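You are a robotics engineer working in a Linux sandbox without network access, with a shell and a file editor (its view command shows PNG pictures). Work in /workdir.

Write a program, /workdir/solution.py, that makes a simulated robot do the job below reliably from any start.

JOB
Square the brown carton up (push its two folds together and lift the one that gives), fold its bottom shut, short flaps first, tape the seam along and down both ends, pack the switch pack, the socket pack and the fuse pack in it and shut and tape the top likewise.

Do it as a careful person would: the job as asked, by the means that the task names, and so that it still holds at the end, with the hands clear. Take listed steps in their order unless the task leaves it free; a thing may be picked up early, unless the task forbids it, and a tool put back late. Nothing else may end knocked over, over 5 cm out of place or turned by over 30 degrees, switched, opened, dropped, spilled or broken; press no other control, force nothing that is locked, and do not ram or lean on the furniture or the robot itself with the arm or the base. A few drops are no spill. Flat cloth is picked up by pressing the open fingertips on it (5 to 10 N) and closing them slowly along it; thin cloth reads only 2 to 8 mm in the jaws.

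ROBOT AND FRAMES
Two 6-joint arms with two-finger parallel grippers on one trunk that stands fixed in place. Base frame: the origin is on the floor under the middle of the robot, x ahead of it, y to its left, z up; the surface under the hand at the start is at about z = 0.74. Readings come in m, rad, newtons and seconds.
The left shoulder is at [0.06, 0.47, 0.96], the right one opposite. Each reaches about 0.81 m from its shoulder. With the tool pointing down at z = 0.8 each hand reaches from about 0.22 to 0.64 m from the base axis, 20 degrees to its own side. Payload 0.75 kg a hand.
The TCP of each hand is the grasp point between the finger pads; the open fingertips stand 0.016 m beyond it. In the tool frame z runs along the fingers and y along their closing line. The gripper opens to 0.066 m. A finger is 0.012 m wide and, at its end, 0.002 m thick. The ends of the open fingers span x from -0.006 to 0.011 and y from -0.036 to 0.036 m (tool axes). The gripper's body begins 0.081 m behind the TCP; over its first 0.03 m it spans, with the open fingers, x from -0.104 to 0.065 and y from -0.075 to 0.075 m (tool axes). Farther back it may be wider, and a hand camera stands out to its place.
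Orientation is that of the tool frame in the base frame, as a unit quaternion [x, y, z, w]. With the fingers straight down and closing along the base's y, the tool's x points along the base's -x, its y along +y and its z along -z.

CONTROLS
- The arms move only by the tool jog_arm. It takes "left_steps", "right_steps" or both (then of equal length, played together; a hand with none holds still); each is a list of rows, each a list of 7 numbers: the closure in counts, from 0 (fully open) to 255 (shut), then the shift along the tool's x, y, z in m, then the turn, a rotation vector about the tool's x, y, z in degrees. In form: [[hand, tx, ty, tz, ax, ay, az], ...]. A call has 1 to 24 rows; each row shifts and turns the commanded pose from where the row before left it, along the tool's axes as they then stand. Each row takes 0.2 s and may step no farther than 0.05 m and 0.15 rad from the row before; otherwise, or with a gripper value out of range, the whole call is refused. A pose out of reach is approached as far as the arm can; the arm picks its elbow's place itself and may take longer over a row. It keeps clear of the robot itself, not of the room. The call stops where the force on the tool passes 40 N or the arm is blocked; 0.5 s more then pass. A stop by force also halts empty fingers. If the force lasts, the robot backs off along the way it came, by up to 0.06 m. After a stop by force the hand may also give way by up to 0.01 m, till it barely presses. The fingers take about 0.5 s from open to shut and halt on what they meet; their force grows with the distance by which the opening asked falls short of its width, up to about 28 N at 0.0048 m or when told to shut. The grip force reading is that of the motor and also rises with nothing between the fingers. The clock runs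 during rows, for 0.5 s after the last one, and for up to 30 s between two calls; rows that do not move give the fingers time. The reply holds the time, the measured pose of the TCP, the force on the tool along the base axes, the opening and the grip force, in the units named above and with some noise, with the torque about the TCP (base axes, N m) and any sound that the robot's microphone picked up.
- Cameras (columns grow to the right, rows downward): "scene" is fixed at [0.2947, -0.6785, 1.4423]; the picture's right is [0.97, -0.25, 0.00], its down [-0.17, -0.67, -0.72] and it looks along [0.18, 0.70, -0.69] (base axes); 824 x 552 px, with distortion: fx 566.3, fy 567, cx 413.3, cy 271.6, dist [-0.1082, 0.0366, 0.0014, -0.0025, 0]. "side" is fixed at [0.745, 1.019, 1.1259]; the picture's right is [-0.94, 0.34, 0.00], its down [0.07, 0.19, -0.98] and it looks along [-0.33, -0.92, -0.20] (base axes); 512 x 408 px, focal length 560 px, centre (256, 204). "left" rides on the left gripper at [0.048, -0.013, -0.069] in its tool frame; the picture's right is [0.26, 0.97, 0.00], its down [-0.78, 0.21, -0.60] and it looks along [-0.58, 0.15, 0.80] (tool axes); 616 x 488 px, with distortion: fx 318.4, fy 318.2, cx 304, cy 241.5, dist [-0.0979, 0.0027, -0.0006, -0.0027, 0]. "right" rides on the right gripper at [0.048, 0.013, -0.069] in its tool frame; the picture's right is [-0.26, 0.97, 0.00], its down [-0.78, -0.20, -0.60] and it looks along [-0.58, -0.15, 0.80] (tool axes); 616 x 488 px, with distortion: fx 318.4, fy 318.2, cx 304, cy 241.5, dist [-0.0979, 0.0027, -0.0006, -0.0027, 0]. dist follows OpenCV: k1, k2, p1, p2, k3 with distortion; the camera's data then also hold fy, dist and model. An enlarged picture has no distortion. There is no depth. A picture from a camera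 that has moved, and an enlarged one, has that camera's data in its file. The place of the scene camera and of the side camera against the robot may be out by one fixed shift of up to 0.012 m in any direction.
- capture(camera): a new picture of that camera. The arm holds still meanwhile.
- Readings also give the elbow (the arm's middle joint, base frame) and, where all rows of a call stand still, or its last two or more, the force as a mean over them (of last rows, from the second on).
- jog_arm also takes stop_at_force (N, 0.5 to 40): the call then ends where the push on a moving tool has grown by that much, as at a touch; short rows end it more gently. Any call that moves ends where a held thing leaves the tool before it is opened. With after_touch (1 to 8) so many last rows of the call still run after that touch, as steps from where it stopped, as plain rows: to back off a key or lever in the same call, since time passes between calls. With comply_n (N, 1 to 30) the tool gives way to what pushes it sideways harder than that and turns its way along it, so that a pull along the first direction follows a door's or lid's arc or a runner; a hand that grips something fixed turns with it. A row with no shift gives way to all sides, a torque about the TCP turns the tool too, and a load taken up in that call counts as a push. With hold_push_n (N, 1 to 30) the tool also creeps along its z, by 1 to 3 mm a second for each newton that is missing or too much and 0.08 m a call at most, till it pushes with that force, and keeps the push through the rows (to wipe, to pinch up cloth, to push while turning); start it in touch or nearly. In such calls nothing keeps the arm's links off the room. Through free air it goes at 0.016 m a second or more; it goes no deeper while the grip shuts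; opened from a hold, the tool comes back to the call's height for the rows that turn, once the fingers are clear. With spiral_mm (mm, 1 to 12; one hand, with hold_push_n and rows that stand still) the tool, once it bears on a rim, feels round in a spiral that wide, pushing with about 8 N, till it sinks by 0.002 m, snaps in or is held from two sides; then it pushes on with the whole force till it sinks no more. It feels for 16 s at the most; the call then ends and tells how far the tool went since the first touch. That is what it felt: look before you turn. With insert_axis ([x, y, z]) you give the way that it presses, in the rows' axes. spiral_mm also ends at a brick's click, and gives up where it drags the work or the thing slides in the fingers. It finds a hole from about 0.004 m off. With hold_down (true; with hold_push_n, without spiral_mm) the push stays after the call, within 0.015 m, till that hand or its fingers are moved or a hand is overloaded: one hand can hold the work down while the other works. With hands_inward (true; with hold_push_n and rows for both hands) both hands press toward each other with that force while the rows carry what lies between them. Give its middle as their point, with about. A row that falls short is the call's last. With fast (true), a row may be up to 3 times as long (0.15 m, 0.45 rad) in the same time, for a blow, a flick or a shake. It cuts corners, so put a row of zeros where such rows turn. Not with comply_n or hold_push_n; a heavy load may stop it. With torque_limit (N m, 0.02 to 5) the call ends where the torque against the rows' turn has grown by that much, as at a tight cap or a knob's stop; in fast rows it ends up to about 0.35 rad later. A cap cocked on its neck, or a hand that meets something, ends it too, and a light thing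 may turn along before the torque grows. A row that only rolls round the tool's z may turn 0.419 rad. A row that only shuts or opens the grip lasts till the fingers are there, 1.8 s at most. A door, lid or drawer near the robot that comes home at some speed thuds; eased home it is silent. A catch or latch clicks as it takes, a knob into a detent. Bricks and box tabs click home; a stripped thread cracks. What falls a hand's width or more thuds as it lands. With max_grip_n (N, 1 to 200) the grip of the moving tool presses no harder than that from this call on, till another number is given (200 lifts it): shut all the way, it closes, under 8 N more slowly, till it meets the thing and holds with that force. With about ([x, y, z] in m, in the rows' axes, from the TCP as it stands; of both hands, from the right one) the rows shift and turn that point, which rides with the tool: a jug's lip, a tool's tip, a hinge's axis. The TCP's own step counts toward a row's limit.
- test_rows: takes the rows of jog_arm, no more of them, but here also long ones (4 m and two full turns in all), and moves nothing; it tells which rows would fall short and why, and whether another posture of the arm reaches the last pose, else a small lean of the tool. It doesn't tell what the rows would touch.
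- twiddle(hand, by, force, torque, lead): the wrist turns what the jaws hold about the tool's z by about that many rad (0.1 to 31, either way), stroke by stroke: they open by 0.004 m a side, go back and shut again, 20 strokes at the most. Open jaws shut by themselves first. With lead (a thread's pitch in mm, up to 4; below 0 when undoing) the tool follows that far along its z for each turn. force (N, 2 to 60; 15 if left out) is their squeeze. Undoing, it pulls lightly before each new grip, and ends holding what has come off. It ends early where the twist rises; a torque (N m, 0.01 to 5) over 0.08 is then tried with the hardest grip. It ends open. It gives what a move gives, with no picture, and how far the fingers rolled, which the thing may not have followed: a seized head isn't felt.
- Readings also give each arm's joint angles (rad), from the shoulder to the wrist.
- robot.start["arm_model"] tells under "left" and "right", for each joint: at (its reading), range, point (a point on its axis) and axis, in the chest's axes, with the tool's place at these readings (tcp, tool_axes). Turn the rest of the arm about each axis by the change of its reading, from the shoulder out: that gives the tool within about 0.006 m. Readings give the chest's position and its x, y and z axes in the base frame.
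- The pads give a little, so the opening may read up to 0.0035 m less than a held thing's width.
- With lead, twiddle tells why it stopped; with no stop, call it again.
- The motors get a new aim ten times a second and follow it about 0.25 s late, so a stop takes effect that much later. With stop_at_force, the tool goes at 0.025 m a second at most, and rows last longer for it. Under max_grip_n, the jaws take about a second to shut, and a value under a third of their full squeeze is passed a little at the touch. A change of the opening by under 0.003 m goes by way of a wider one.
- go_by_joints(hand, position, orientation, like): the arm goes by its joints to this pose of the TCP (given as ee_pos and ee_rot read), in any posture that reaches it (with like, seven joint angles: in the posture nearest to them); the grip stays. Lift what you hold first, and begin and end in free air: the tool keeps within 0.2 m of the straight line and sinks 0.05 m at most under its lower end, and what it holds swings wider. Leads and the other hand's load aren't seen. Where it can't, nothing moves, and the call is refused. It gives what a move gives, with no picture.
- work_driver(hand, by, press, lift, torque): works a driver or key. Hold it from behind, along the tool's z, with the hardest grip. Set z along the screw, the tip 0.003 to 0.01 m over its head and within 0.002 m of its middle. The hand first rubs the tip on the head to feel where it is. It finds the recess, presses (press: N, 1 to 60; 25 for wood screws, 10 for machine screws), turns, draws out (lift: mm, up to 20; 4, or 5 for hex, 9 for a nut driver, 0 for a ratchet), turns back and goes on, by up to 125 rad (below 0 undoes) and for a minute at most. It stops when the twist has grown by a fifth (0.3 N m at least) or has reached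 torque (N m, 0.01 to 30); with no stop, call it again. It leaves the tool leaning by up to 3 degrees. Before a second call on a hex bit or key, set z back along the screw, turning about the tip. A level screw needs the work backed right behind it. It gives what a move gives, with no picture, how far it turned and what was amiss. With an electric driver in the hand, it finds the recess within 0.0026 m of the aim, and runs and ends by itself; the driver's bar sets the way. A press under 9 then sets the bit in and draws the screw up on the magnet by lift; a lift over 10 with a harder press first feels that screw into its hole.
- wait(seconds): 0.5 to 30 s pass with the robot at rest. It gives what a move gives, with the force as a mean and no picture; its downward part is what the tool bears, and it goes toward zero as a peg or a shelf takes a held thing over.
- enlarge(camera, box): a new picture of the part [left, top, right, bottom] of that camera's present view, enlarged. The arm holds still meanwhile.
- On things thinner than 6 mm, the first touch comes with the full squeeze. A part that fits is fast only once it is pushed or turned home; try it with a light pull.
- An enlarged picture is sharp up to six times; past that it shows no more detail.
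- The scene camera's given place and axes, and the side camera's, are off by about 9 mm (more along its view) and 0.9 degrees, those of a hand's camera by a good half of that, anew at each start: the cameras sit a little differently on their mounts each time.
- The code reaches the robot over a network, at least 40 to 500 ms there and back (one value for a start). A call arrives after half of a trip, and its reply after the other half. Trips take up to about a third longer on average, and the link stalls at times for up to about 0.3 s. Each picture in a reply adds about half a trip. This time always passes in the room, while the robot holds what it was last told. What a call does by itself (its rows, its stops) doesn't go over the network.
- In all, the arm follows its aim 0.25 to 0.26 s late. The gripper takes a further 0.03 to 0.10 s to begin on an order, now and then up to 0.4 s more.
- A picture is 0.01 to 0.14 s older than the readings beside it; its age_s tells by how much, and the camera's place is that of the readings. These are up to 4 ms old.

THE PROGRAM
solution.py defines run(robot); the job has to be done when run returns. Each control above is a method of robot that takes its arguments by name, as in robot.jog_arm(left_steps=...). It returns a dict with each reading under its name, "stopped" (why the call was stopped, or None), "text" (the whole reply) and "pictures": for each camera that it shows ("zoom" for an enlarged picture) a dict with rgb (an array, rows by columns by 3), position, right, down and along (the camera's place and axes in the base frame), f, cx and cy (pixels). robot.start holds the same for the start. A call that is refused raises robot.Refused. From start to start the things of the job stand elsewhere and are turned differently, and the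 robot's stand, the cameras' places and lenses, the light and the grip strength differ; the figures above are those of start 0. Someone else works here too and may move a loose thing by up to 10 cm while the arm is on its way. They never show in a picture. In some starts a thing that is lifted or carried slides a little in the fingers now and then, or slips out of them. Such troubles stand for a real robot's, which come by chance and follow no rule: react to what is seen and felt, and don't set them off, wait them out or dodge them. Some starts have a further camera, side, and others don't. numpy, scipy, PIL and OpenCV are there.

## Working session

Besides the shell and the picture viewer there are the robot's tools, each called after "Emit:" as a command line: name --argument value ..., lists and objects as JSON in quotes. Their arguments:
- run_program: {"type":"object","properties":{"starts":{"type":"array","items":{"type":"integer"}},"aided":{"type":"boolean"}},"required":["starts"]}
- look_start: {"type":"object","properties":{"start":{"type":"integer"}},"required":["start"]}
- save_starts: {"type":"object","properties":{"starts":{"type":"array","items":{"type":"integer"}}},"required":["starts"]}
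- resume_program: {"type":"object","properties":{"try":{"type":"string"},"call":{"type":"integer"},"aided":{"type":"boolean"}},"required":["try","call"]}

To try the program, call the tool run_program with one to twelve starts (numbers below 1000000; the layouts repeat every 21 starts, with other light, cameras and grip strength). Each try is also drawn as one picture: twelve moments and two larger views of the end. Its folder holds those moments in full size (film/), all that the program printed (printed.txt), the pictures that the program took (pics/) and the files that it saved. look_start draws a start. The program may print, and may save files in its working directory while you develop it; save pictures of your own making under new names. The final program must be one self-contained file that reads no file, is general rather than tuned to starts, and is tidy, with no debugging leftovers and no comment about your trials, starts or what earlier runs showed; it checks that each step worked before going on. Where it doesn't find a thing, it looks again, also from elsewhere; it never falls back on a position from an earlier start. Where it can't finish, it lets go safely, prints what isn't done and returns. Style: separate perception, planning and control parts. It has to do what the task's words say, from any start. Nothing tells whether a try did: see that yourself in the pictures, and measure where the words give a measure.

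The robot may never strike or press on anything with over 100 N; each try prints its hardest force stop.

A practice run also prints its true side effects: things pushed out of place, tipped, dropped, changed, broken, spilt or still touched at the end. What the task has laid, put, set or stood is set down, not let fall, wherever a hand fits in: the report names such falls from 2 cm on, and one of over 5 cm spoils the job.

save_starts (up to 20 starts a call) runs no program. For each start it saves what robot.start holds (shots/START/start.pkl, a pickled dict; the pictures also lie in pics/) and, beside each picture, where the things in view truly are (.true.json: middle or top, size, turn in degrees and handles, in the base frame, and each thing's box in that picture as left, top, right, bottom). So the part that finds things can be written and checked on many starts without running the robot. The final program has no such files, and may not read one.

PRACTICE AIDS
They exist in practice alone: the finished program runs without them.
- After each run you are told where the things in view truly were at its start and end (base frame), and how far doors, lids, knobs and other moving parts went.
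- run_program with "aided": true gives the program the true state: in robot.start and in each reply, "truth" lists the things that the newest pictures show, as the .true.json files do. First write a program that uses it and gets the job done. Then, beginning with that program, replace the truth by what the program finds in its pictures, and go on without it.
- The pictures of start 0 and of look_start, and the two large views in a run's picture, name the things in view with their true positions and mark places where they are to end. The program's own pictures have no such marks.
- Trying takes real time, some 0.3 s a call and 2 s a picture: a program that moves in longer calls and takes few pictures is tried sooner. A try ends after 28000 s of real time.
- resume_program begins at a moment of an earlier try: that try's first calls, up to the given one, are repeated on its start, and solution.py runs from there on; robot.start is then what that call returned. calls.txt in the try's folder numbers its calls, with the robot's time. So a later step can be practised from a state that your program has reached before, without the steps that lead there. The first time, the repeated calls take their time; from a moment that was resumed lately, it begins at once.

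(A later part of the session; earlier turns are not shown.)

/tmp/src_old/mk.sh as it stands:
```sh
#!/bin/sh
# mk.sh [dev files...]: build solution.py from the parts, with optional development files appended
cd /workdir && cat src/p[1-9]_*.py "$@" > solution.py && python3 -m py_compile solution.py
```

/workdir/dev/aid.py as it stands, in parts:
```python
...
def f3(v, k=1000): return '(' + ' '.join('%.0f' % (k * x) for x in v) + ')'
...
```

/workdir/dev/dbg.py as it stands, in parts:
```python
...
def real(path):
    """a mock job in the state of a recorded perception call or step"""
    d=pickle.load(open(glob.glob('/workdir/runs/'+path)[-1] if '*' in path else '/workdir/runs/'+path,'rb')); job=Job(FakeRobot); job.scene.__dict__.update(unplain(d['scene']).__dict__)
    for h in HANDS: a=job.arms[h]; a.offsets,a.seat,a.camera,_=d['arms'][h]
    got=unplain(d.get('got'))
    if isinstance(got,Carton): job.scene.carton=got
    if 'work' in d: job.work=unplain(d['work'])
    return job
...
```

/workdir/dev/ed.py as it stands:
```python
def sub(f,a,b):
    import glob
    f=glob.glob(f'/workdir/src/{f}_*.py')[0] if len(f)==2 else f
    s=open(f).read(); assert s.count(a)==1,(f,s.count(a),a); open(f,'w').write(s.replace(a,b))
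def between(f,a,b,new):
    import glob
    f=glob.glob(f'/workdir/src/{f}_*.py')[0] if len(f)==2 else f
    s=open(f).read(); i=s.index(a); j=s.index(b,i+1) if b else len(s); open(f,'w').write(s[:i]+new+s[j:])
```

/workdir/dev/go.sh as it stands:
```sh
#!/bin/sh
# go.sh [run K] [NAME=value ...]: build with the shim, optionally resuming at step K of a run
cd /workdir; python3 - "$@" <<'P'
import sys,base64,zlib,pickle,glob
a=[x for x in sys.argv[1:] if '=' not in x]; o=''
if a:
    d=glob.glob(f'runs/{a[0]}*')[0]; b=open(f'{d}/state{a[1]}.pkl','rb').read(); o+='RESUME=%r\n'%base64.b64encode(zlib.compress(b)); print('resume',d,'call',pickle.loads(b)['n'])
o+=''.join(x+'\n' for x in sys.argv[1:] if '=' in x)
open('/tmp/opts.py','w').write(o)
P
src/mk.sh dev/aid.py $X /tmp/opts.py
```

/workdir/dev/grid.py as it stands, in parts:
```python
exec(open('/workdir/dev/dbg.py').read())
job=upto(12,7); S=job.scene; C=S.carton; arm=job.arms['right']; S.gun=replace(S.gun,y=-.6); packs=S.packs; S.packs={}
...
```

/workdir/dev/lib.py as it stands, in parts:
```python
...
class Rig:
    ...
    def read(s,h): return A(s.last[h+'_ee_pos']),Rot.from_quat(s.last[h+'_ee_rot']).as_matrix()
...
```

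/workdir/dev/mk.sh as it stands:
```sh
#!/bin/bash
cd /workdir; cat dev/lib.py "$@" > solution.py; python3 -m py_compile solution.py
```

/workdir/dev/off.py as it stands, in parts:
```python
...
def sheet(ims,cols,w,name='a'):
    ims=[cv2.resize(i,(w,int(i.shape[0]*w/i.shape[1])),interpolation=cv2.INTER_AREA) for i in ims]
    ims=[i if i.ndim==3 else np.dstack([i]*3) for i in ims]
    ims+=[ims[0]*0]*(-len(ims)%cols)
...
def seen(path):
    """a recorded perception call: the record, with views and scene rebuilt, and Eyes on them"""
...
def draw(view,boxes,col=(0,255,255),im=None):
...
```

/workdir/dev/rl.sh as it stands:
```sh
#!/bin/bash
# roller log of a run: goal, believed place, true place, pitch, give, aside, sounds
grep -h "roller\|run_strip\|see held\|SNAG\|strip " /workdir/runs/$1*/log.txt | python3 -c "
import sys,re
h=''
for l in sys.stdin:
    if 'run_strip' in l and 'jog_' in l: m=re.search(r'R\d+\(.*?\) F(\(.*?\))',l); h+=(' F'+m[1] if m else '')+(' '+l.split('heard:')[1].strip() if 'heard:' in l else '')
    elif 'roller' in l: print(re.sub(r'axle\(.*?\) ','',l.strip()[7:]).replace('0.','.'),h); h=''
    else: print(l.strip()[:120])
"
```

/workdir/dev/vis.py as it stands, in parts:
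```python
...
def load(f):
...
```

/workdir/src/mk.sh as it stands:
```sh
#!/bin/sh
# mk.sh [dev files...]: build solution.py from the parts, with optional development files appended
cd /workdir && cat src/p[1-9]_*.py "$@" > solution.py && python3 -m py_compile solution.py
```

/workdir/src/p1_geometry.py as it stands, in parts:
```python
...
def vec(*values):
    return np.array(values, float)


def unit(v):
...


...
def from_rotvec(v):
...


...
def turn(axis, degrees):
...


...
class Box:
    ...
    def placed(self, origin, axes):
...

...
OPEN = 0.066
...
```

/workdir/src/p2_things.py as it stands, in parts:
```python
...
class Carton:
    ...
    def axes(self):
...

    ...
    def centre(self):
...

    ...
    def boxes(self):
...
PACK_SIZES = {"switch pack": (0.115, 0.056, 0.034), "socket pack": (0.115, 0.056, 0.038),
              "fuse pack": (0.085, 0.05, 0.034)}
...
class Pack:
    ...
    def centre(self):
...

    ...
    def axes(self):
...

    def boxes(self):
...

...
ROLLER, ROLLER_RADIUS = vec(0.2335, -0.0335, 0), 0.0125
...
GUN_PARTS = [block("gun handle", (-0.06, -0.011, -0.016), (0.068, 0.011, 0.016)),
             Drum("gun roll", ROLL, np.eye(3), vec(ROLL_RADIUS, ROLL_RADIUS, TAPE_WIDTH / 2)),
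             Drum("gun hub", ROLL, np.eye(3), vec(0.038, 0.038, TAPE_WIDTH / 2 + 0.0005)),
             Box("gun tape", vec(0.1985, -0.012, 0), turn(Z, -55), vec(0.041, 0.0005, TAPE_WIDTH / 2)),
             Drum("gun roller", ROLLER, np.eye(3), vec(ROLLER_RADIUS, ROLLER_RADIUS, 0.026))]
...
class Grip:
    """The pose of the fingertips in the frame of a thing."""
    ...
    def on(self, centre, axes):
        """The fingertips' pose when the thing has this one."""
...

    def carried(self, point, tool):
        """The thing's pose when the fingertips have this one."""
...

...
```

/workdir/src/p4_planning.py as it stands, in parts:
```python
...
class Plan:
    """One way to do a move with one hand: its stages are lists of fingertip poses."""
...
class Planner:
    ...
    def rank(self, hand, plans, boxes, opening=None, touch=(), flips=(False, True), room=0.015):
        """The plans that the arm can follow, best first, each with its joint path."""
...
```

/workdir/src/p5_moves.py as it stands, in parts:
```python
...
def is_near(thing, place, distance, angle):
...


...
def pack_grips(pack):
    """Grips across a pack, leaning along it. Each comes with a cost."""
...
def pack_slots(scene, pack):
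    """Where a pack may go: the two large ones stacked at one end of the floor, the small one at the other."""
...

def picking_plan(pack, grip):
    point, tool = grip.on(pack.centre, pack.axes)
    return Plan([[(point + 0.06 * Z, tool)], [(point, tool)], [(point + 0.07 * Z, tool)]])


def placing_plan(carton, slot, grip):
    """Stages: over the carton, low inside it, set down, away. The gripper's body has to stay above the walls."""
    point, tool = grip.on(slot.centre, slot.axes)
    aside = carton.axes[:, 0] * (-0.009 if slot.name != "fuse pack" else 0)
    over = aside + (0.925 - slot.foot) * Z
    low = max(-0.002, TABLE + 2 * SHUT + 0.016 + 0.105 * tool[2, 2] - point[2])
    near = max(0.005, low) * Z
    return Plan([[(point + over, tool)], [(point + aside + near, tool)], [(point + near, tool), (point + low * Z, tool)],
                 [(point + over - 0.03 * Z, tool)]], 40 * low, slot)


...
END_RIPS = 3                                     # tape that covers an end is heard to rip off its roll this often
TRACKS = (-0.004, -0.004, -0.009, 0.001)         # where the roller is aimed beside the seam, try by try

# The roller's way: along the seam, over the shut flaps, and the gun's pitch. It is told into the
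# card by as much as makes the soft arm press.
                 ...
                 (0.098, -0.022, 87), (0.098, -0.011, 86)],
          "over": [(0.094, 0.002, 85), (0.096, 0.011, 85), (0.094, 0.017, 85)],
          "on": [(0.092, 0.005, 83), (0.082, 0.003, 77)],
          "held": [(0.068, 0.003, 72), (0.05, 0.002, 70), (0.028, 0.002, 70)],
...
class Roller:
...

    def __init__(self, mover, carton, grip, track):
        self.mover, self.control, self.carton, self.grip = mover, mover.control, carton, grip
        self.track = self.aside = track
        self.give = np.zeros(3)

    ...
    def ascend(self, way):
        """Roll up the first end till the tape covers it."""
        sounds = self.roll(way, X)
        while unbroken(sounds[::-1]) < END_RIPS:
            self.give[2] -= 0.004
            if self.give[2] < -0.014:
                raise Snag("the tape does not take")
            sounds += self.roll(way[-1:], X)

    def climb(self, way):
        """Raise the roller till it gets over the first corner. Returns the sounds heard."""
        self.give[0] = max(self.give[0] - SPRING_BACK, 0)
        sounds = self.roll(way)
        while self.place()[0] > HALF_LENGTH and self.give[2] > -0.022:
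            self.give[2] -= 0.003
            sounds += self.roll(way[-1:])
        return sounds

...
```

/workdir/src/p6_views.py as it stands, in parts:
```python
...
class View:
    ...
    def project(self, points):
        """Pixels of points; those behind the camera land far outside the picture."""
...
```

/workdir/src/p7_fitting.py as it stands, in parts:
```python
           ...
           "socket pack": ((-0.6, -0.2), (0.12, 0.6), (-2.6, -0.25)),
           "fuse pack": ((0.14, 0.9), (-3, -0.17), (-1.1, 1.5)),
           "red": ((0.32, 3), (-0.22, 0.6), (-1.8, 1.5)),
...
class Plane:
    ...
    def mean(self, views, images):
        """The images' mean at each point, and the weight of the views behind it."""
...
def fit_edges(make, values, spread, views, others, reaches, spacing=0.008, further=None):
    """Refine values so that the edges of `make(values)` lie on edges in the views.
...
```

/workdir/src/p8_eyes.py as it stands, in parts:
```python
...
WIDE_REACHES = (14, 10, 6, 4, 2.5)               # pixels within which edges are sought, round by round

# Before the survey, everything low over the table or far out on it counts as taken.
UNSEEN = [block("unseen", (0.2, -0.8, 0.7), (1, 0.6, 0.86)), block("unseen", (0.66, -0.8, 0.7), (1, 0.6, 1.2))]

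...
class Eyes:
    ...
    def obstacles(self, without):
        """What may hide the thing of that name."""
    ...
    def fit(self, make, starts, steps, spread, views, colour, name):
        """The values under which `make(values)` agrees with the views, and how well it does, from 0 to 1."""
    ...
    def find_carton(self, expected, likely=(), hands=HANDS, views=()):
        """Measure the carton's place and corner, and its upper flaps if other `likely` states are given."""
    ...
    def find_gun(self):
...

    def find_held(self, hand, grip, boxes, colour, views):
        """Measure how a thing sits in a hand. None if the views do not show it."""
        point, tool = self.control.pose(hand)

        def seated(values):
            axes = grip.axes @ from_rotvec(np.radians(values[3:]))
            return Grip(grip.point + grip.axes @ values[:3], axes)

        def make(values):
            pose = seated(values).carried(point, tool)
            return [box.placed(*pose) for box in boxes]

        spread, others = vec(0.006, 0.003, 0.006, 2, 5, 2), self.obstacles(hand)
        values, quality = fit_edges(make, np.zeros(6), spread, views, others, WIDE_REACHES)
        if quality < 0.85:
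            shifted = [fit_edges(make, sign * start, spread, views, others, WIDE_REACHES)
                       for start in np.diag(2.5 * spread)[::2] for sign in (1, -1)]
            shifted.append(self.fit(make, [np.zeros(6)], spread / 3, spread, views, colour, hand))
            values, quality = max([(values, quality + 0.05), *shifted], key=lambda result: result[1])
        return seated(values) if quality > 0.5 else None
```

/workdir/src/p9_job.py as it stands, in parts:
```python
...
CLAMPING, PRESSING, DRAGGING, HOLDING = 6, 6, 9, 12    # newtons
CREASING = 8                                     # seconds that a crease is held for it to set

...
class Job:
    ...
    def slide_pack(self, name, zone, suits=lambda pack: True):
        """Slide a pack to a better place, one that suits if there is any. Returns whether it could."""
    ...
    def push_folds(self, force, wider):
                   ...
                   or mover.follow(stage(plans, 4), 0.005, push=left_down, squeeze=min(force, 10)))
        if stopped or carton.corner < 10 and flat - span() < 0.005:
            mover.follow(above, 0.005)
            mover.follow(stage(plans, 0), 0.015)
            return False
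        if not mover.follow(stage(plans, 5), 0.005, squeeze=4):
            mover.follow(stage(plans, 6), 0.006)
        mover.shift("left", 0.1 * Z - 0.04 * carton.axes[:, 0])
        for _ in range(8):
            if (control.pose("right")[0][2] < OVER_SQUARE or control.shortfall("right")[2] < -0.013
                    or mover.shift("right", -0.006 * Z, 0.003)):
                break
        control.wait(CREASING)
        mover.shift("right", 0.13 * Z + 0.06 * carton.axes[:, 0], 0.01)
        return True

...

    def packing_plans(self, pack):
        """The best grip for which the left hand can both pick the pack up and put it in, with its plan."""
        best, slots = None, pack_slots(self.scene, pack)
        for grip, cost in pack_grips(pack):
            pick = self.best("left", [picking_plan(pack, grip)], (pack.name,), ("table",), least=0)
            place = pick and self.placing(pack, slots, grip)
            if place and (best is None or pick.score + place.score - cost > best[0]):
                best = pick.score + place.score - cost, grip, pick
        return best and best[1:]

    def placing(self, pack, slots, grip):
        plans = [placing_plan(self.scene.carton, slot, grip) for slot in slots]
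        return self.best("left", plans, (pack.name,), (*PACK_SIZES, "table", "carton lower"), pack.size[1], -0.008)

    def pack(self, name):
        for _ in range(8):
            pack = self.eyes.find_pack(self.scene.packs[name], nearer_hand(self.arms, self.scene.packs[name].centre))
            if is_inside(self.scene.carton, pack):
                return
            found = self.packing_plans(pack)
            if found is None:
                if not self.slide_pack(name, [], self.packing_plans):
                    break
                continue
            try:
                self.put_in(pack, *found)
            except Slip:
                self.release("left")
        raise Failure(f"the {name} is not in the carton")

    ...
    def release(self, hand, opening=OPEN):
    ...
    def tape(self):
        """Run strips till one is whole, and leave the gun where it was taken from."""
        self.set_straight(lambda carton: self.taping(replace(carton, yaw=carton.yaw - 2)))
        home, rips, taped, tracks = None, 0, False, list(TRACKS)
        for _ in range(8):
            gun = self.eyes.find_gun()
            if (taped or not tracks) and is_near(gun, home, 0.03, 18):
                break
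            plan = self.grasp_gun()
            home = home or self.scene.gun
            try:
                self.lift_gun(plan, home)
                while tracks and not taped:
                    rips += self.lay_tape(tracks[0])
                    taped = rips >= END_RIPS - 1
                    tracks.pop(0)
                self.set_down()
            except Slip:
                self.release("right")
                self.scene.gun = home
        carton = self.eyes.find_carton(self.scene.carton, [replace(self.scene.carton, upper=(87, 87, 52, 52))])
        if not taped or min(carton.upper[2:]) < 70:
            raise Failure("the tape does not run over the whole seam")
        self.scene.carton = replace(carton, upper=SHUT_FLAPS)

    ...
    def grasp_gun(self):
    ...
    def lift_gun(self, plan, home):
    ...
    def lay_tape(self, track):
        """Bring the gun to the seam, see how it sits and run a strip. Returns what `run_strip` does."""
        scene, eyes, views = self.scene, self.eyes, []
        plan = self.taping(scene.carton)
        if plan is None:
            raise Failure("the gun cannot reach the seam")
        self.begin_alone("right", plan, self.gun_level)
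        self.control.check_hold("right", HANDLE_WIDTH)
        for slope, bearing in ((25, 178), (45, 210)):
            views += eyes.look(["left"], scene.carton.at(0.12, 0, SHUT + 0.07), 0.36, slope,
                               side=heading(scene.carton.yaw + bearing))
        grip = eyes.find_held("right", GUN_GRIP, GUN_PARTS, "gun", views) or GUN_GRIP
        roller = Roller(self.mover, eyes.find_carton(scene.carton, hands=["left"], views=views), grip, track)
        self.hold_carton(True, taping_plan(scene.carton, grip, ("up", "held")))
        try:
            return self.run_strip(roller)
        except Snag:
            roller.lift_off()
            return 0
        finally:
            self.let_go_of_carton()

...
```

```bash
cd /workdir; export OMP_NUM_THREADS=1; cat > /tmp/t.py <<'E'
exec(open('/workdir/dev/dbg.py').read())
job=real('078_start10/see414_lying.pkl'); c=job.scene.carton; pack=job.scene.packs['fuse pack']; print(c,pack)
slots=pack_slots(job.scene,pack); print(len(slots))
n=0
for grip,cost in pack_grips(pack):
    pick=job.planner.rank('left',[picking_plan(pack,grip)],job.scene.boxes((pack.name,)),OPEN,('table',))
    pl=job.planner.rank('left',[placing_plan(c,s,grip) for s in slots],job.scene.boxes((pack.name,)),pack.size[1],(*PACK_SIZES,'table','carton lower'))
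    if pick and abs(grip.point[0])<.001: print(f3(grip.point),f3(grip.axes[:,2],100),f3(grip.axes[:,0],10),f3([p.room for p in pick]),f3([p.room for p in pl]))
job2=real('078_start10/state7.pkl')
for dx,dy,da in [(0,0,0),(.02,0,0),(0,0,-9),(0,0,9),(0,-.02,0),(.02,-.02,0),(-.02,0,0)]:
    c=job2.scene.carton; job.scene.carton=replace(c,x=c.x+dx,y=c.y+dy,yaw=c.yaw+da); job.scene.packs=dict(job2.scene.packs); job.scene.packs['fuse pack']=pack
    print(dx,dy,da,[job.packing_plans(p) is not None for p in job.scene.packs.values()])
E
python3 /tmp/t.py
```

```text
Carton(x=np.float64(0.40225302294393706), y=np.float64(-0.06580095103720025), yaw=np.float64(-54.23679526953192), lying=False, corner=91.73065409396119, upper=(np.float64(-58.41077777096698), np.float64(-60.468850125220584), np.float64(-16.288675246597396), np.float64(-12.814226686170288)), lower=(90.0, 90.0, 90.0, 90.0)) Pack(name='fuse pack', x=np.float64(0.502814986446429), y=np.float64(0.13534784432146907), yaw=np.float64(24.767965205269384), size=(0.085, 0.05, 0.034), foot=0.74)
4
(0 0 0) (0 0 -100) (-10 0 0) (35) ()
(0 0 0) (14 0 -99) (-10 0 -1) (22 22) (-14)
(0 0 0) (28 0 -96) (-10 0 -3) (12 12) (-13)
(0 0 0) (41 0 -91) (-9 0 -4) (-2 -2) (-14)
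(0 0 0) (50 0 -87) (-9 0 -5) (-18 -18) (-17 -17)
(0 0 0) (59 0 -81) (-8 0 -6) (-22 -22) (-20 -20 -37 -37)
(0 0 0) (0 0 -100) (10 0 0) (-8) ()
(0 0 0) (14 0 -99) (10 0 1) (-17 -17) ()
(0 0 0) (28 0 -96) (10 0 3) (-13 -13) ()
(0 0 0) (41 0 -91) (9 0 4) (-29 -29) (-14)
(0 0 0) (50 0 -87) (9 0 5) (-27 -27) (-17 -17)
(0 0 0) (59 0 -81) (8 0 6) (-27 -27) (-24 -24 -38 -38)
(0 0 0) (0 0 -100) (10 -0 0) (-8) ()
(0 0 0) (-14 0 -99) (10 -0 -1) (11) (-14)
(0 0 0) (-28 0 -96) (10 -0 -3) (32 32) (-13)
(0 0 0) (0 0 -100) (-10 0 0) (35) ()
(0 0 0) (-14 0 -99) (-10 -0 1) (49) ()
(0 0 0) (-28 0 -96) (-10 -0 3) (64 64) ()
0 0 0 [True, True, True]
0.02 0 0 [True, True, True]
0 0 -9 [True, True, True]
0 0 9 [True, True, True]
0 -0.02 0 [True, True, False]
0.02 -0.02 0 [True, True, False]
-0.02 0 0 [True, True, True]
```

```bash
cd /workdir; for r in 10 19; do dev/rl.sh 078_start$r | cut -c1-150 | head -14; done; dev/rl.sh 078_start3 | cut -c1-150 | tail -38
```

```text
170 see held n2 q[0.84] 1s (-9 -2 -13)(-1 1 -0)
(.147, -.049, 87) (147 -3 -52) true(151 -1 -33) p87 give (0 0 0) aside -5  F(6 3 -1)
(.147, -.049, 87) (147 -4 -54) true(148 -2 -34) p88 give (0 0 0) aside -5  F(7 4 -5)
(.106, -.049, 88) (126 -6 -52) true(124 -5 -34) p87 give (3 0 0) aside -4  F(12 4 -4)
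(.097, -.049, 90) (126 -6 -52) true(125 -5 -34) p86 give (11 0 0) aside -0  F(-4 -5 -8) rip F(16 1 -3)
(.098, -.043, 89) (126 -5 -47) true(125 -5 -29) p85 give (11 0 0) aside 1  F(6 -4 -10)
(.098, -.035, 88) (126 -5 -39) true(126 -3 -21) p84 give (11 0 0) aside 1  F(6 -2 -10)
(.098, -.022, 87) (126 -4 -25) true(125 -3 -7) p83 give (11 0 0) aside 1  F(5 -4 -9) rip
SNAG the carton is not felt where it was seen  (126 3 -5) (47 0 0) true(82 2 14) p85 axle(-0 -2)
193 see held n2 q[0.79] 1s (-4 3 -7)(-1 1 1)
(.147, -.049, 87) (147 -2 -53) true(149 -3 -43) p87 give (0 0 0) aside -5  F(3 -1 -5) rip F(10 5 2) F(4 3 -1)
(.147, -.049, 87) (146 -3 -53) true(146 -3 -42) p88 give (0 0 0) aside -6  F(13 6 -2)
(.106, -.049, 88) (126 -7 -52) true(125 -7 -41) p87 give (2 0 0) aside -3  F(15 3 -2)
(.097, -.049, 90) (126 -6 -50) true(125 -6 -40) p87 give (8 0 0) aside 0  F(-5 -7 -8) rip F(14 1 -2)
147 see held n2 q[0.75] 1s (-8 -2 -11)(2 0 2)
(.147, -.049, 87) (147 -1 -49) true(147 -4 -33) p88 give (0 0 0) aside -6  F(11 5 -0)
(.147, -.049, 87) (148 -3 -51) true(149 -6 -35) p87 give (0 0 0) aside -7  F(11 6 -2)
(.106, -.049, 88) (126 -6 -50) true(126 -10 -35) p86 give (2 0 0) aside -5  F(14 3 -2)
(.097, -.049, 90) (126 -3 -49) true(125 -5 -34) p86 give (8 0 0) aside -3  F(-5 -5 -8) rip F(-2 -8 -5)
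(.098, -.043, 89) (126 -6 -46) true(126 -8 -32) p85 give (10 0 0) aside -2  F(6 -3 -10)
(.098, -.035, 88) (126 -6 -38) true(126 -6 -24) p84 give (10 0 0) aside -1  F(5 -3 -9)
(.098, -.022, 87) (126 -4 -25) true(124 -5 -11) p83 give (10 0 0) aside -1  F(5 -4 -10) rip
SNAG the carton is not felt where it was seen  (126 -1 -2) (61 0 0) true(67 -2 14) p85 axle(-1 -2)
171 see held n2 q[0.84] 1s (0 5 -4)(-1 1 0)
(.147, -.049, 87) (150 -3 -50) true(144 -3 -45) p88 give (0 0 0) aside -4  F(4 -3 -6) rip F(8 6 4) F(7 4 2) rip, rip F(3 1 0)
(.147, -.049, 87) (149 -3 -51) true(144 -2 -47) p87 give (0 0 0) aside -5  F(9 5 -2)
(.106, -.049, 88) (126 -6 -50) true(125 -4 -47) p86 give (-3 0 0) aside -3  F(14 2 -3)
(.097, -.049, 90) (126 -6 -50) true(123 -6 -47) p87 give (3 0 0) aside -1  F(-5 -6 -7) rip F(14 -1 -2)
319 see held n2 q[0.49] 0s (-4 0 -1)(-2 -2 2) err(3 -2 3) err(1 0 0)
355 see held n2 q[] 0s (-0 -1 -1)(1 -3 1) err(1 1 -1) err(1 1 -1)
446 see held n2 q[0.8] 1s (-3 -3 -0)(2 5 -0)
(.147, -.049, 87) (148 -2 -49) true(152 -2 -48) p86 give (0 0 0) aside -5  F(2 -0 -0)
(.147, -.049, 87) (147 -3 -50) true(151 0 -49) p86 give (0 0 0) aside -6  F(6 5 -4)
(.106, -.049, 88) (126 -4 -51) true(125 -2 -50) p85 give (8 0 0) aside -6  F(12 3 -6) F(13 4 -4)
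(.097, -.049, 90) (126 -2 -52) true(125 2 -52) p83 give (19 0 0) aside -5  F(1 -2 -2) rip, snap, rip F(-4 -10 -5)
(.098, -.043, 89) (126 -4 -46) true(125 3 -46) p81 give (21 0 0) aside -5  F(9 -1 -9) snap, rip
(.098, -.035, 88) (126 -4 -40) true(124 4 -41) p80 give (24 0 0) aside -5  F(6 -4 -10)
(.098, -.022, 87) (126 -4 -26) true(126 4 -26) p78 give (25 0 0) aside -5  F(4 -5 -10) rip
(.098, -.011, 86) (126 -5 -16) true(124 3 -16) p77 give (25 0 0) aside -4  F(6 -4 -11) rip
(.094, .002, 85) (115 -2 -2) true(125 6 -1) p76 give (15 0 0) aside -5  F(3 -2 -11)
(.096, .011, 85) (108 -2 9) true(117 5 10) p77 give (15 0 0) aside -7  F(3 -1 -8)
(.094, .017, 85) (91 -5 14) true(83 7 13) p83 give (15 0 0) aside -6  F(1 1 -9)
(.092, .005, 83) (92 7 12) true(83 16 13) p81 give (15 0 -1) aside -14  F(4 4 7) rip
(.082, .003, 77) (82 -4 12) true(76 4 13) p75 give (15 0 -0) aside -14  F(7 6 4)
(.068, .003, 72) (72 -3 12) true(64 6 13) p69 give (15 0 1) aside -14  F(-1 -5 1) rip
(.05, .002, 70) (56 -4 12) true(48 5 13) p67 give (15 0 1) aside -14  F(-1 -7 1) rip
(.028, .002, 70) (35 -5 12) true(28 3 13) p67 give (15 0 1) aside -14  F(-2 -8 -0) rip
(0, .001, 65) (7 -4 12) true(1 5 13) p62 give (15 0 2) aside -14  F(-2 -9 1) rip
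(-.03, 0, 60) (-23 -5 12) true(-31 3 13) p57 give (15 0 3) aside -13  F(-0 -10 1) rip, rip
(-.06, -.001, 52) (-51 -5 12) true(-58 5 12) p48 give (15 0 5) aside -13  F(-0 -12 0) rip, rip
(-.09, -.002, 45) (-83 -6 12) true(-90 3 13) p41 give (15 0 6) aside -11  F(1 -16 0) rip
(-.107, -.002, 42) (-99 -5 12) true(-106 3 12) p38 give (15 0 6) aside -11  F(2 -18 -1) rip
(-.121, 0, 40) (-121 -11 -1) true(-130 -1 -7) p39 give (15 0 6) aside -6  F(2 -22 -6)
(-.14, -.007, 37) (-133 -7 -4) true(-139 -1 -12) p37 give (15 0 6) aside -4  F(2 -18 -4)
(-.112, -.007, 36) (-126 -5 -17) true(-126 2 -23) p37 give (6 0 2) aside -3  F(-4 27 -6) F(-4 27 -6)
(-.105, -.007, 35) (-126 -7 -16) true(-128 1 -26) p39 give (-1 0 -2) aside 1  F(-6 26 -5) rip F(-6 26 -5)
(-.105, -.012, 35) (-126 -4 -25) true(-129 7 -36) p40 give (-3 0 -3) aside 1  F(-6 20 -4)
(-.105, -.017, 35) (-126 -2 -26) true(-128 9 -37) p40 give (-3 0 -2) aside -0  F(-7 24 -5)
(-.105, -.022, 35) (-126 -4 -33) true(-129 8 -44) p40 give (-3 0 -3) aside -0  F(-4 12 -4) rip
(-.105, -.027, 35) (-126 -4 -38) true(-129 8 -49) p40 give (-3 0 -3) aside -0  F(-6 14 -4)
(-.105, -.032, 35) (-126 -4 -42) true(-129 7 -53) p40 give (-3 0 -3) aside -0  F(-4 4 -3)
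(-.105, -.037, 35) (-126 -4 -45) true(-129 7 -56) p40 give (-3 0 -3) aside -0  F(-4 12 -1) snap, rip
(-.126, -.046, 60) (-136 1 -50) true(-142 12 -58) p64 give (-3 0 -3) aside -3  F(-1 16 -3) snap
(-.16, -.04, 62) (-160 -3 -42) true(-166 8 -51) p66 give (-3 0 -3) aside -4  F(-1 -16 -7)
(-.165, .07, 66) (-166 -3 68) true(-174 10 60) p70 give (-3 0 -3) aside -5  F(-3 -19 -12)
strip |rsrsrrr||rrrr|rrrrrr|r|||r|||r|||sr|s (-3 0 -3) lateral -2 16
```

```bash
cd /workdir; export OMP_NUM_THREADS=1; for r in 10 12 13 14 16 17 19 9; do dev/rl.sh 078_start$r | grep "^(.096, .011\|^(.094, .017\|^(.092, .005\|^(.082" | sed 's/^([^)]*) //; s/ p[0-9]* give//; s/aside//; s/F([^)]*)//g; s/true//' | tr -s ' ' | paste -d'|' - - - - ; done; cat > dev/hd.py <<'E'
exec(open('/workdir/dev/off.py').read())
ims=[]
for f in sys.argv[1:]:
    d=seen(glob.glob('/workdir/runs/'+f+'_held*')[0]); hand,grip,boxes,colour=d['args']; p,T=d['poses'][hand]
    for v in d['views']:
        B=lambda g:[b.placed(*g.carried(p,T)) for b in boxes]
        im=draw(v,B(d['got']),im=draw(v,B(grip),(255,0,255))); x,y=np.clip(v.project(B(grip)[1].centre[None]-.025*Z)[0],(120,135),(616-120,488-135)).astype(int); ims.append(im[y-135:y+135,x-120:x+120])
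sheet(ims,4,300)
E
python3 dev/hd.py 078_start10/see170 078_start19/see147 078_start10/see193 078_start19/see171
```

```text
(96 -2 7) (98 -2 17) (0 0 0) -6 |(95 -3 13) (95 -5 23) (0 0 0) -6 |(94 0 12) (93 -0 14) (0 0 8) -9 |(87 -1 12) (86 -1 13) (0 0 8) -11 rip
(110 -2 8) (120 1 9) (5 0 0) -3 |(93 -1 17) (88 4 18) (5 0 0) -5 |(94 2 12) (90 6 14) (5 0 -1) -9 rip|(84 -1 12) (80 3 13) (5 0 -1) -11 rip
(100 -2 10) (97 -3 12) (0 0 0) -6 |(94 -4 13) (89 -4 15) (0 0 0) -6 |(93 1 12) (87 2 13) (0 0 2) -9 rip|(85 1 12) (79 -0 12) (0 0 2) -12 
(95 -3 7) (90 -4 13) (0 0 0) -6 |(95 -4 13) (89 -4 19) (0 0 0) -6 |(93 -1 12) (88 -1 14) (0 0 5) -10 rip|(87 -3 12) (81 -4 13) (0 0 4) -10 
(97 -1 9) (94 2 17) (18 0 -8) -4 |(94 -3 13) (90 1 21) (18 0 -8) -5 |(91 -0 12) (85 2 14) (18 0 0) -8 rip|(87 -2 12) (81 -0 13) (18 0 2) -9 
(98 -4 11) (93 2 13) (7 0 0) -7 |(93 -6 14) (88 2 16) (7 0 0) -6 |(92 1 12) (85 6 13) (7 0 2) -9 rip|(85 -1 12) (79 5 13) (7 0 2) -12 
(98 -3 9) (99 -2 20) (0 0 0) -6 |(96 -4 15) (100 -2 24) (0 0 0) -6 |(94 -0 12) (95 -1 13) (0 0 9) -10 |(85 -2 12) (85 -1 14) (0 0 9) -11 rip
(95 -5 9) (95 3 14) (6 0 0) -6 |(93 -5 15) (95 2 21) (6 0 0) -6 |(90 1 12) (90 7 13) (6 0 6) -11 |(84 -3 12) (85 4 13) (6 0 6) -11 rip
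(99 -1 9) (89 3 13) (18 0 0) -6 |(94 -3 13) (84 -1 17) (18 0 0) -7 |(93 -1 12) (82 1 13) (18 0 4) -10 rip|(86 -3 12) (74 -1 13) (18 0 5) -11 
(101 -2 10) (95 -1 14) (0 0 0) -5 |(96 -3 14) (91 -2 17) (0 0 0) -6 |(95 -1 12) (89 -1 14) (0 0 2) -8 |(87 -0 12) (81 -2 13) (0 0 1) -10 rip
(95 -3 8) (85 -0 13) (0 0 0) -7 |(96 -5 13) (86 -3 19) (0 0 0) -6 |(92 -0 12) (83 0 13) (0 0 5) -12 rip |(84 -2 12) (74 0 13) (0 0 3) -13 
(106 -2 12) (111 1 12) (6 0 0) -5 rip|(94 -2 15) (97 0 15) (6 0 0) -6 |(94 -0 12) (96 0 14) (6 0 0) -9 |(85 -2 12) (86 -1 14) (6 0 1) -10 rip
```

View /workdir/v/a.png

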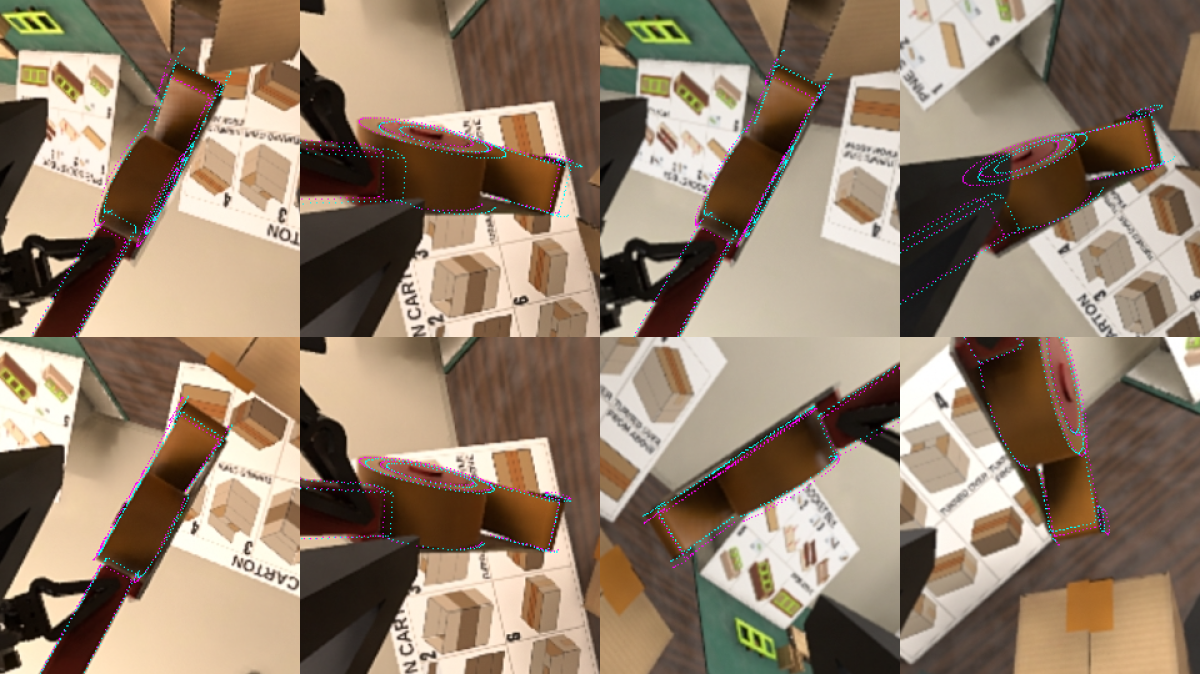

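```bash
cd /workdir; export OMP_NUM_THREADS=1; cat > dev/he.py <<'E'
exec(open('/workdir/dev/off.py').read())
if len(sys.argv)>2: exec(open(sys.argv[2]).read())
rows=[]
for f in sorted(glob.glob('/workdir/runs/07[5-9]*/see*_held.pkl')+glob.glob('/workdir/runs/08*/see*_held.pkl')):
    if pickle.load(open(f,'rb'))['args'][3]=='gun': rows.append(f)
for f in rows[int(sys.argv[1])::2]:
    d=seen(f); hand,grip,boxes,colour=d['args']; p,T=d['poses'][hand]; sh=d['shift']; e=d['eyes']
    if not d['truth']: continue
    t=d['truth']['red tape gun']; mv=lambda c: turn(Z,sh[2])@(np.array(c)-(.45,-.1,0))+(.45+sh[0],sh[1]-.1,0)
    def err(g):
        c,A=g.carried(p,T); h=mv(t['handles'][0]); dd=unit(mv(t['centre'])-h); B=from_rotvec(np.cross(unit(A@vec(.0933,.0173,0)),dd))@A
        return (c+A@ROLLER-h-B@ROLLER)@A
    new=e.find_held(hand,grip,GUN_PARTS,colour,d['views']) or grip
    print(f[14:-9],'nom',f3(err(grip)),'old',f3(err(d['got'] or grip)),'new',f3(err(new)),flush=True)
E
cat > dev/he.sh <<'E'
#!/bin/bash
cd /workdir; export OMP_NUM_THREADS=1
python3 dev/he.py 0 $1 > /tmp/h0.txt 2>&1 & python3 dev/he.py 1 $1 > /tmp/h1.txt 2>&1; wait
cat /tmp/h0.txt /tmp/h1.txt | sort > /tmp/h.txt; python3 - <<'P'
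import re,numpy as np
np.set_printoptions(precision=1,suppress=True,linewidth=200)
A=np.array([[list(map(int,m.split())) for m in re.findall(r'\((.*?)\)',l)] for l in open('/tmp/h.txt') if ' nom ' in l])
for k,n in enumerate(('nom','old','new')): print(n,'mean',A[:,k].mean(0),'sd',A[:,k].std(0),'max',np.abs(A[:,k]).max(0)); print('   x',*A[:,k,0])
P
E
chmod +x dev/he.sh; dev/he.sh; tail -3 /tmp/h.txt
```

```text
nom mean [ 0.8 -0.4 17.7] sd [ 3.4  2.2 12. ] max [12  9 35]
   x 0 1 0 0 3 1 3 3 -1 1 5 3 1 0 3 -2 -4 -8 -12 0 4 3 2 0 3 1 4 4 -4 1 3 2 1 7 2 0 1
old mean [ 4.3 -0.6  1.5] sd [4.4 5.2 1.5] max [19 11  5]
   x 1 1 7 6 4 6 3 4 5 5 2 0 -2 1 3 1 2 -2 0 1 4 19 10 2 3 8 1 3 11 7 5 16 4 6 9 1 1
new mean [ 4.3 -0.6  1.5] sd [4.4 5.2 1.5] max [19 11  5]
   x 1 1 7 6 4 6 3 4 5 5 2 0 -2 1 3 1 2 -2 0 1 4 19 10 2 3 8 1 3 11 7 5 16 4 6 9 1 1
078_start3/see168 nom (2 0 22) old (9 -3 1) new (9 -3 1)
078_start3/see446 nom (-0 2 14) old (1 -5 1) new (1 -5 1)
078_start9/see171 nom (1 1 7) old (1 -4 0) new (1 -4 0)
```

```bash
cd /workdir; cat > /tmp/e.py <<'E'
exec(open('/workdir/dev/ed.py').read())
between('p8','    def find_held(','','''    def find_held(self, hand, grip, boxes, name, views):
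        """Measure how a thing sits in a hand: it may have turned and slid between the pads. None if it is not seen."""
        point, tool = self.control.pose(hand)

        def seated(values):
            return Grip(grip.point + values[:3], from_rotvec(np.radians(values[3:])) @ grip.axes)

        def make(values):
            pose = seated(values).carried(point, tool)
            return [box.placed(*pose) for box in boxes]

        spread, others = GUN_PLAY if name == "gun" else PACK_PLAY, self.obstacles(hand)
        values, quality = fit_edges(make, np.zeros(6), spread, views, others, WIDE_REACHES)
        if quality < 0.85:
            shifted = [fit_edges(make, sign * start, spread, views, others, WIDE_REACHES)
                       for start in np.diag(2 * spread)[::2] for sign in (1, -1)]
            if name != "gun":
                shifted.append(self.fit(make, [np.zeros(6)], spread / 3, spread, views, name, hand))
            values, quality = max([(values, quality + 0.05), *shifted], key=lambda result: result[1])
        return seated(values) if quality > 0.45 else None
''')
sub('p8','''
# Before the survey''','''# How far a held thing may sit off its grip: metres along its own axes and degrees about them.
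PACK_PLAY, GUN_PLAY = vec(0.006, 0.003, 0.006, 2, 5, 2), vec(0.0006, 0.0005, 0.003, 0.6, 4, 0.3)

# Before the survey''')
E
python3 /tmp/e.py; dev/he.sh | tail -2; echo 'GUN_PLAY=vec(0.0003, 0.0003, 0.002, 0.3, 4, 0.12)' > /tmp/o.py; dev/he.sh /tmp/o.py | tail -2; awk '{print $NF}' /tmp/h.txt | tr -d ')' | tr '\n' ' '
```

```text
new mean [ 1.1 -0.3  1.3] sd [3.6 2.4 1.9] max [13  8  5]
   x 1 1 3 1 2 0 3 3 1 2 4 2 0 -1 3 -2 -4 -9 -13 1 3 4 4 0 2 2 3 4 -3 2 2 3 3 8 2 0 2
new mean [ 0.4 -0.3  1.5] sd [3.7 2.2 1.6] max [14  9  4]
   x 0 1 1 0 2 -1 2 3 0 1 3 2 0 -2 3 -3 -5 -10 -14 0 3 3 2 -1 2 1 3 3 -4 2 1 2 2 7 2 0 2
3 1 -1 2 -1 0 0 -1 1 4 1 2 2 3 2 3 3 3 4 3 3 1 1 2 4 1 -3 1 3 1 3 2 -0 1 1 1 0 
```

```bash
cd /workdir; cat > /tmp/e.py <<'E'
exec(open('/workdir/dev/ed.py').read())
sub('p8','vec(0.0006, 0.0005, 0.003, 0.6, 4, 0.3)','vec(0.0005, 0.0004, 0.003, 0.5, 4, 0.2)')
sub('p8','np.diag(2 * spread)','np.diag(2.5 * spread)')
sub('p5','(0.096, 0.011, 85), (0.094, 0.017, 85)]','(0.096, 0.011, 85), (0.098, 0.018, 85)]')
sub('p5','[(0.092, 0.005, 83), (0.082','[(0.097, 0.005, 83), (0.082')
between('p5','def picking_plan(','def placing_plan','''def picking_plans(pack, grip):
    """Stages: above, gripping, lifting. If it can, the hand goes on to the left, out from under the flaps."""
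    point, tool = grip.on(pack.centre, pack.axes)
    return [Plan([[(point + 0.06 * Z, tool)], [(point, tool)],
                  [(point + 0.05 * Z, tool), (point + 0.065 * Z + aside * Y, tool)]], cost)
            for aside, cost in ((0.06, 0), (0, 0.4))]


''')
sub('p9','''    def packing_plans(self, pack):
        """The best grip for which the left hand can both pick the pack up and put it in, with its plan."""''','''    def packing_plans(self, pack, brushing=0.008):
        """The best grip for which the left hand can both pick the pack up and put it in, with its plan.

        The hand may brush the open flaps aside by as much as is given.
        """''')
sub('p9','[picking_plan(pack, grip)]','picking_plans(pack, grip)')
sub('p9','pick and self.placing(pack, slots, grip)','pick and self.placing(pack, slots, grip, brushing)')
sub('p9','def placing(self, pack, slots, grip):','def placing(self, pack, slots, grip, brushing=BRUSHING):')
sub('p9','pack.size[1], -0.008)','pack.size[1], -brushing)')
sub('p9','''        for _ in range(8):
            pack = self.eyes''','''        for attempt in range(8):
            pack = self.eyes''')
sub('p9','''            found = self.packing_plans(pack)
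            if found is None:
                if not self.slide_pack(name, [], self.packing_plans):
                    break
                continue
''','''            found = self.packing_plans(pack) or attempt and self.packing_plans(pack, BRUSHING)
            if not found:
                self.slide_pack(name, [], self.packing_plans)
                continue
''')
sub('p9','''CREASING = 8 ''','''BRUSHING = 0.02                                  # a hand may push an open flap aside by this much at the most
CREASING = 8 ''')
between('p9','''        home, rips, taped, tracks''','''        carton = self.eyes.find_carton(self.scene.carton, [replace''','''        home, rips, taped, tracks = None, 0, False, list(TRACKS)
        for _ in range(10):
            gun = self.eyes.find_gun()
            if (taped or not tracks) and is_near(gun, home, 0.03, 18):
                break
            plan = self.grasp_gun()
            home = home or self.scene.gun
            try:
                self.lift_gun(plan, home)
                if tracks and not taped:
                    rips += self.lay_tape(tracks[0])
                    taped, tracks = rips >= END_RIPS - 1, tracks[1:]
                self.set_down()
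            except Slip:
                self.release("right")
                self.scene.gun = home
''')
between('p5','TRACKS = (','# The roller','''
# Try by try: how far beside the seam the roller is aimed, and how much lower it begins.
TRACKS = ((-0.004, 0), (-0.004, 0.008), (-0.009, 0.002), (0.001, 0.004))

''')
sub('p5','''        self.track = self.aside = track
        self.give = np.zeros(3)''','''        self.track = self.aside = track
        self.give = lower * Z''')
sub('p5','carton, grip, track):','carton, grip, track, lower):')
sub('p9','views=views), grip, track)','views=views), grip, *track)')
sub('p5','''            if self.give[2] < -0.014:''','''            if self.give[2] < -0.017:''')
sub('p5','self.give[2] > -0.022:','self.give[2] > -0.025:')
E
python3 /tmp/e.py; dev/go.sh TRUST=True; export OMP_NUM_THREADS=1; (python3 dev/mock.py 1 10 | grep "^ok\|rouble\|rror\|Fail" &  python3 dev/mock.py 9 16 | grep "^ok\|rouble\|rror\|Fail"; wait)
```

```text
Traceback (most recent call last):
  File "/workdir/dev/mock.py", line 75, in <module>
    t=time.time(); f()
                   ~^^
  File "prog", line 2221, in square
  File "prog", line 2207, in make_room
  File "prog", line 2196, in clear
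  File "prog", line 2196, in <genexpr>
  File "prog", line 2185, in slide_pack
  File "prog", line 2039, in find_pack
  File "prog", line 2027, in find_lying
TypeError: MEyes.spot() got an unexpected keyword argument 'taken'
Traceback (most recent call last):
  File "/workdir/dev/mock.py", line 75, in <module>
    t=time.time(); f()
                   ~^^
  File "prog", line 2221, in square
  File "prog", line 2207, in make_room
  File "prog", line 2196, in clear
  File "prog", line 2196, in <genexpr>
  File "prog", line 2185, in slide_pack
  File "prog", line 2039, in find_pack
  File "prog", line 2027, in find_lying
TypeError: MEyes.spot() got an unexpected keyword argument 'taken'
```

```bash
cd /workdir; grep -n "def spot" dev/mock.py; sed -i 's/def spot(s,\(.*\)):/def spot(s,\1,**kw):/' dev/mock.py; export OMP_NUM_THREADS=1; (python3 dev/mock.py 1 10 | grep "^ok\|rouble\|rror\|Fail" &  python3 dev/mock.py 9 16 | grep "^ok\|rouble\|rror\|Fail"; wait); dev/go.sh TRUST=True
```

```text
55:    def spot(s,*a): return (1,0,0,0)
ok 22s calls 377 pics 54 robot 886s
ok 22s calls 371 pics 53 robot 865s
ok 21s calls 380 pics 54 robot 898s
ok 24s calls 385 pics 56 robot 895s
```

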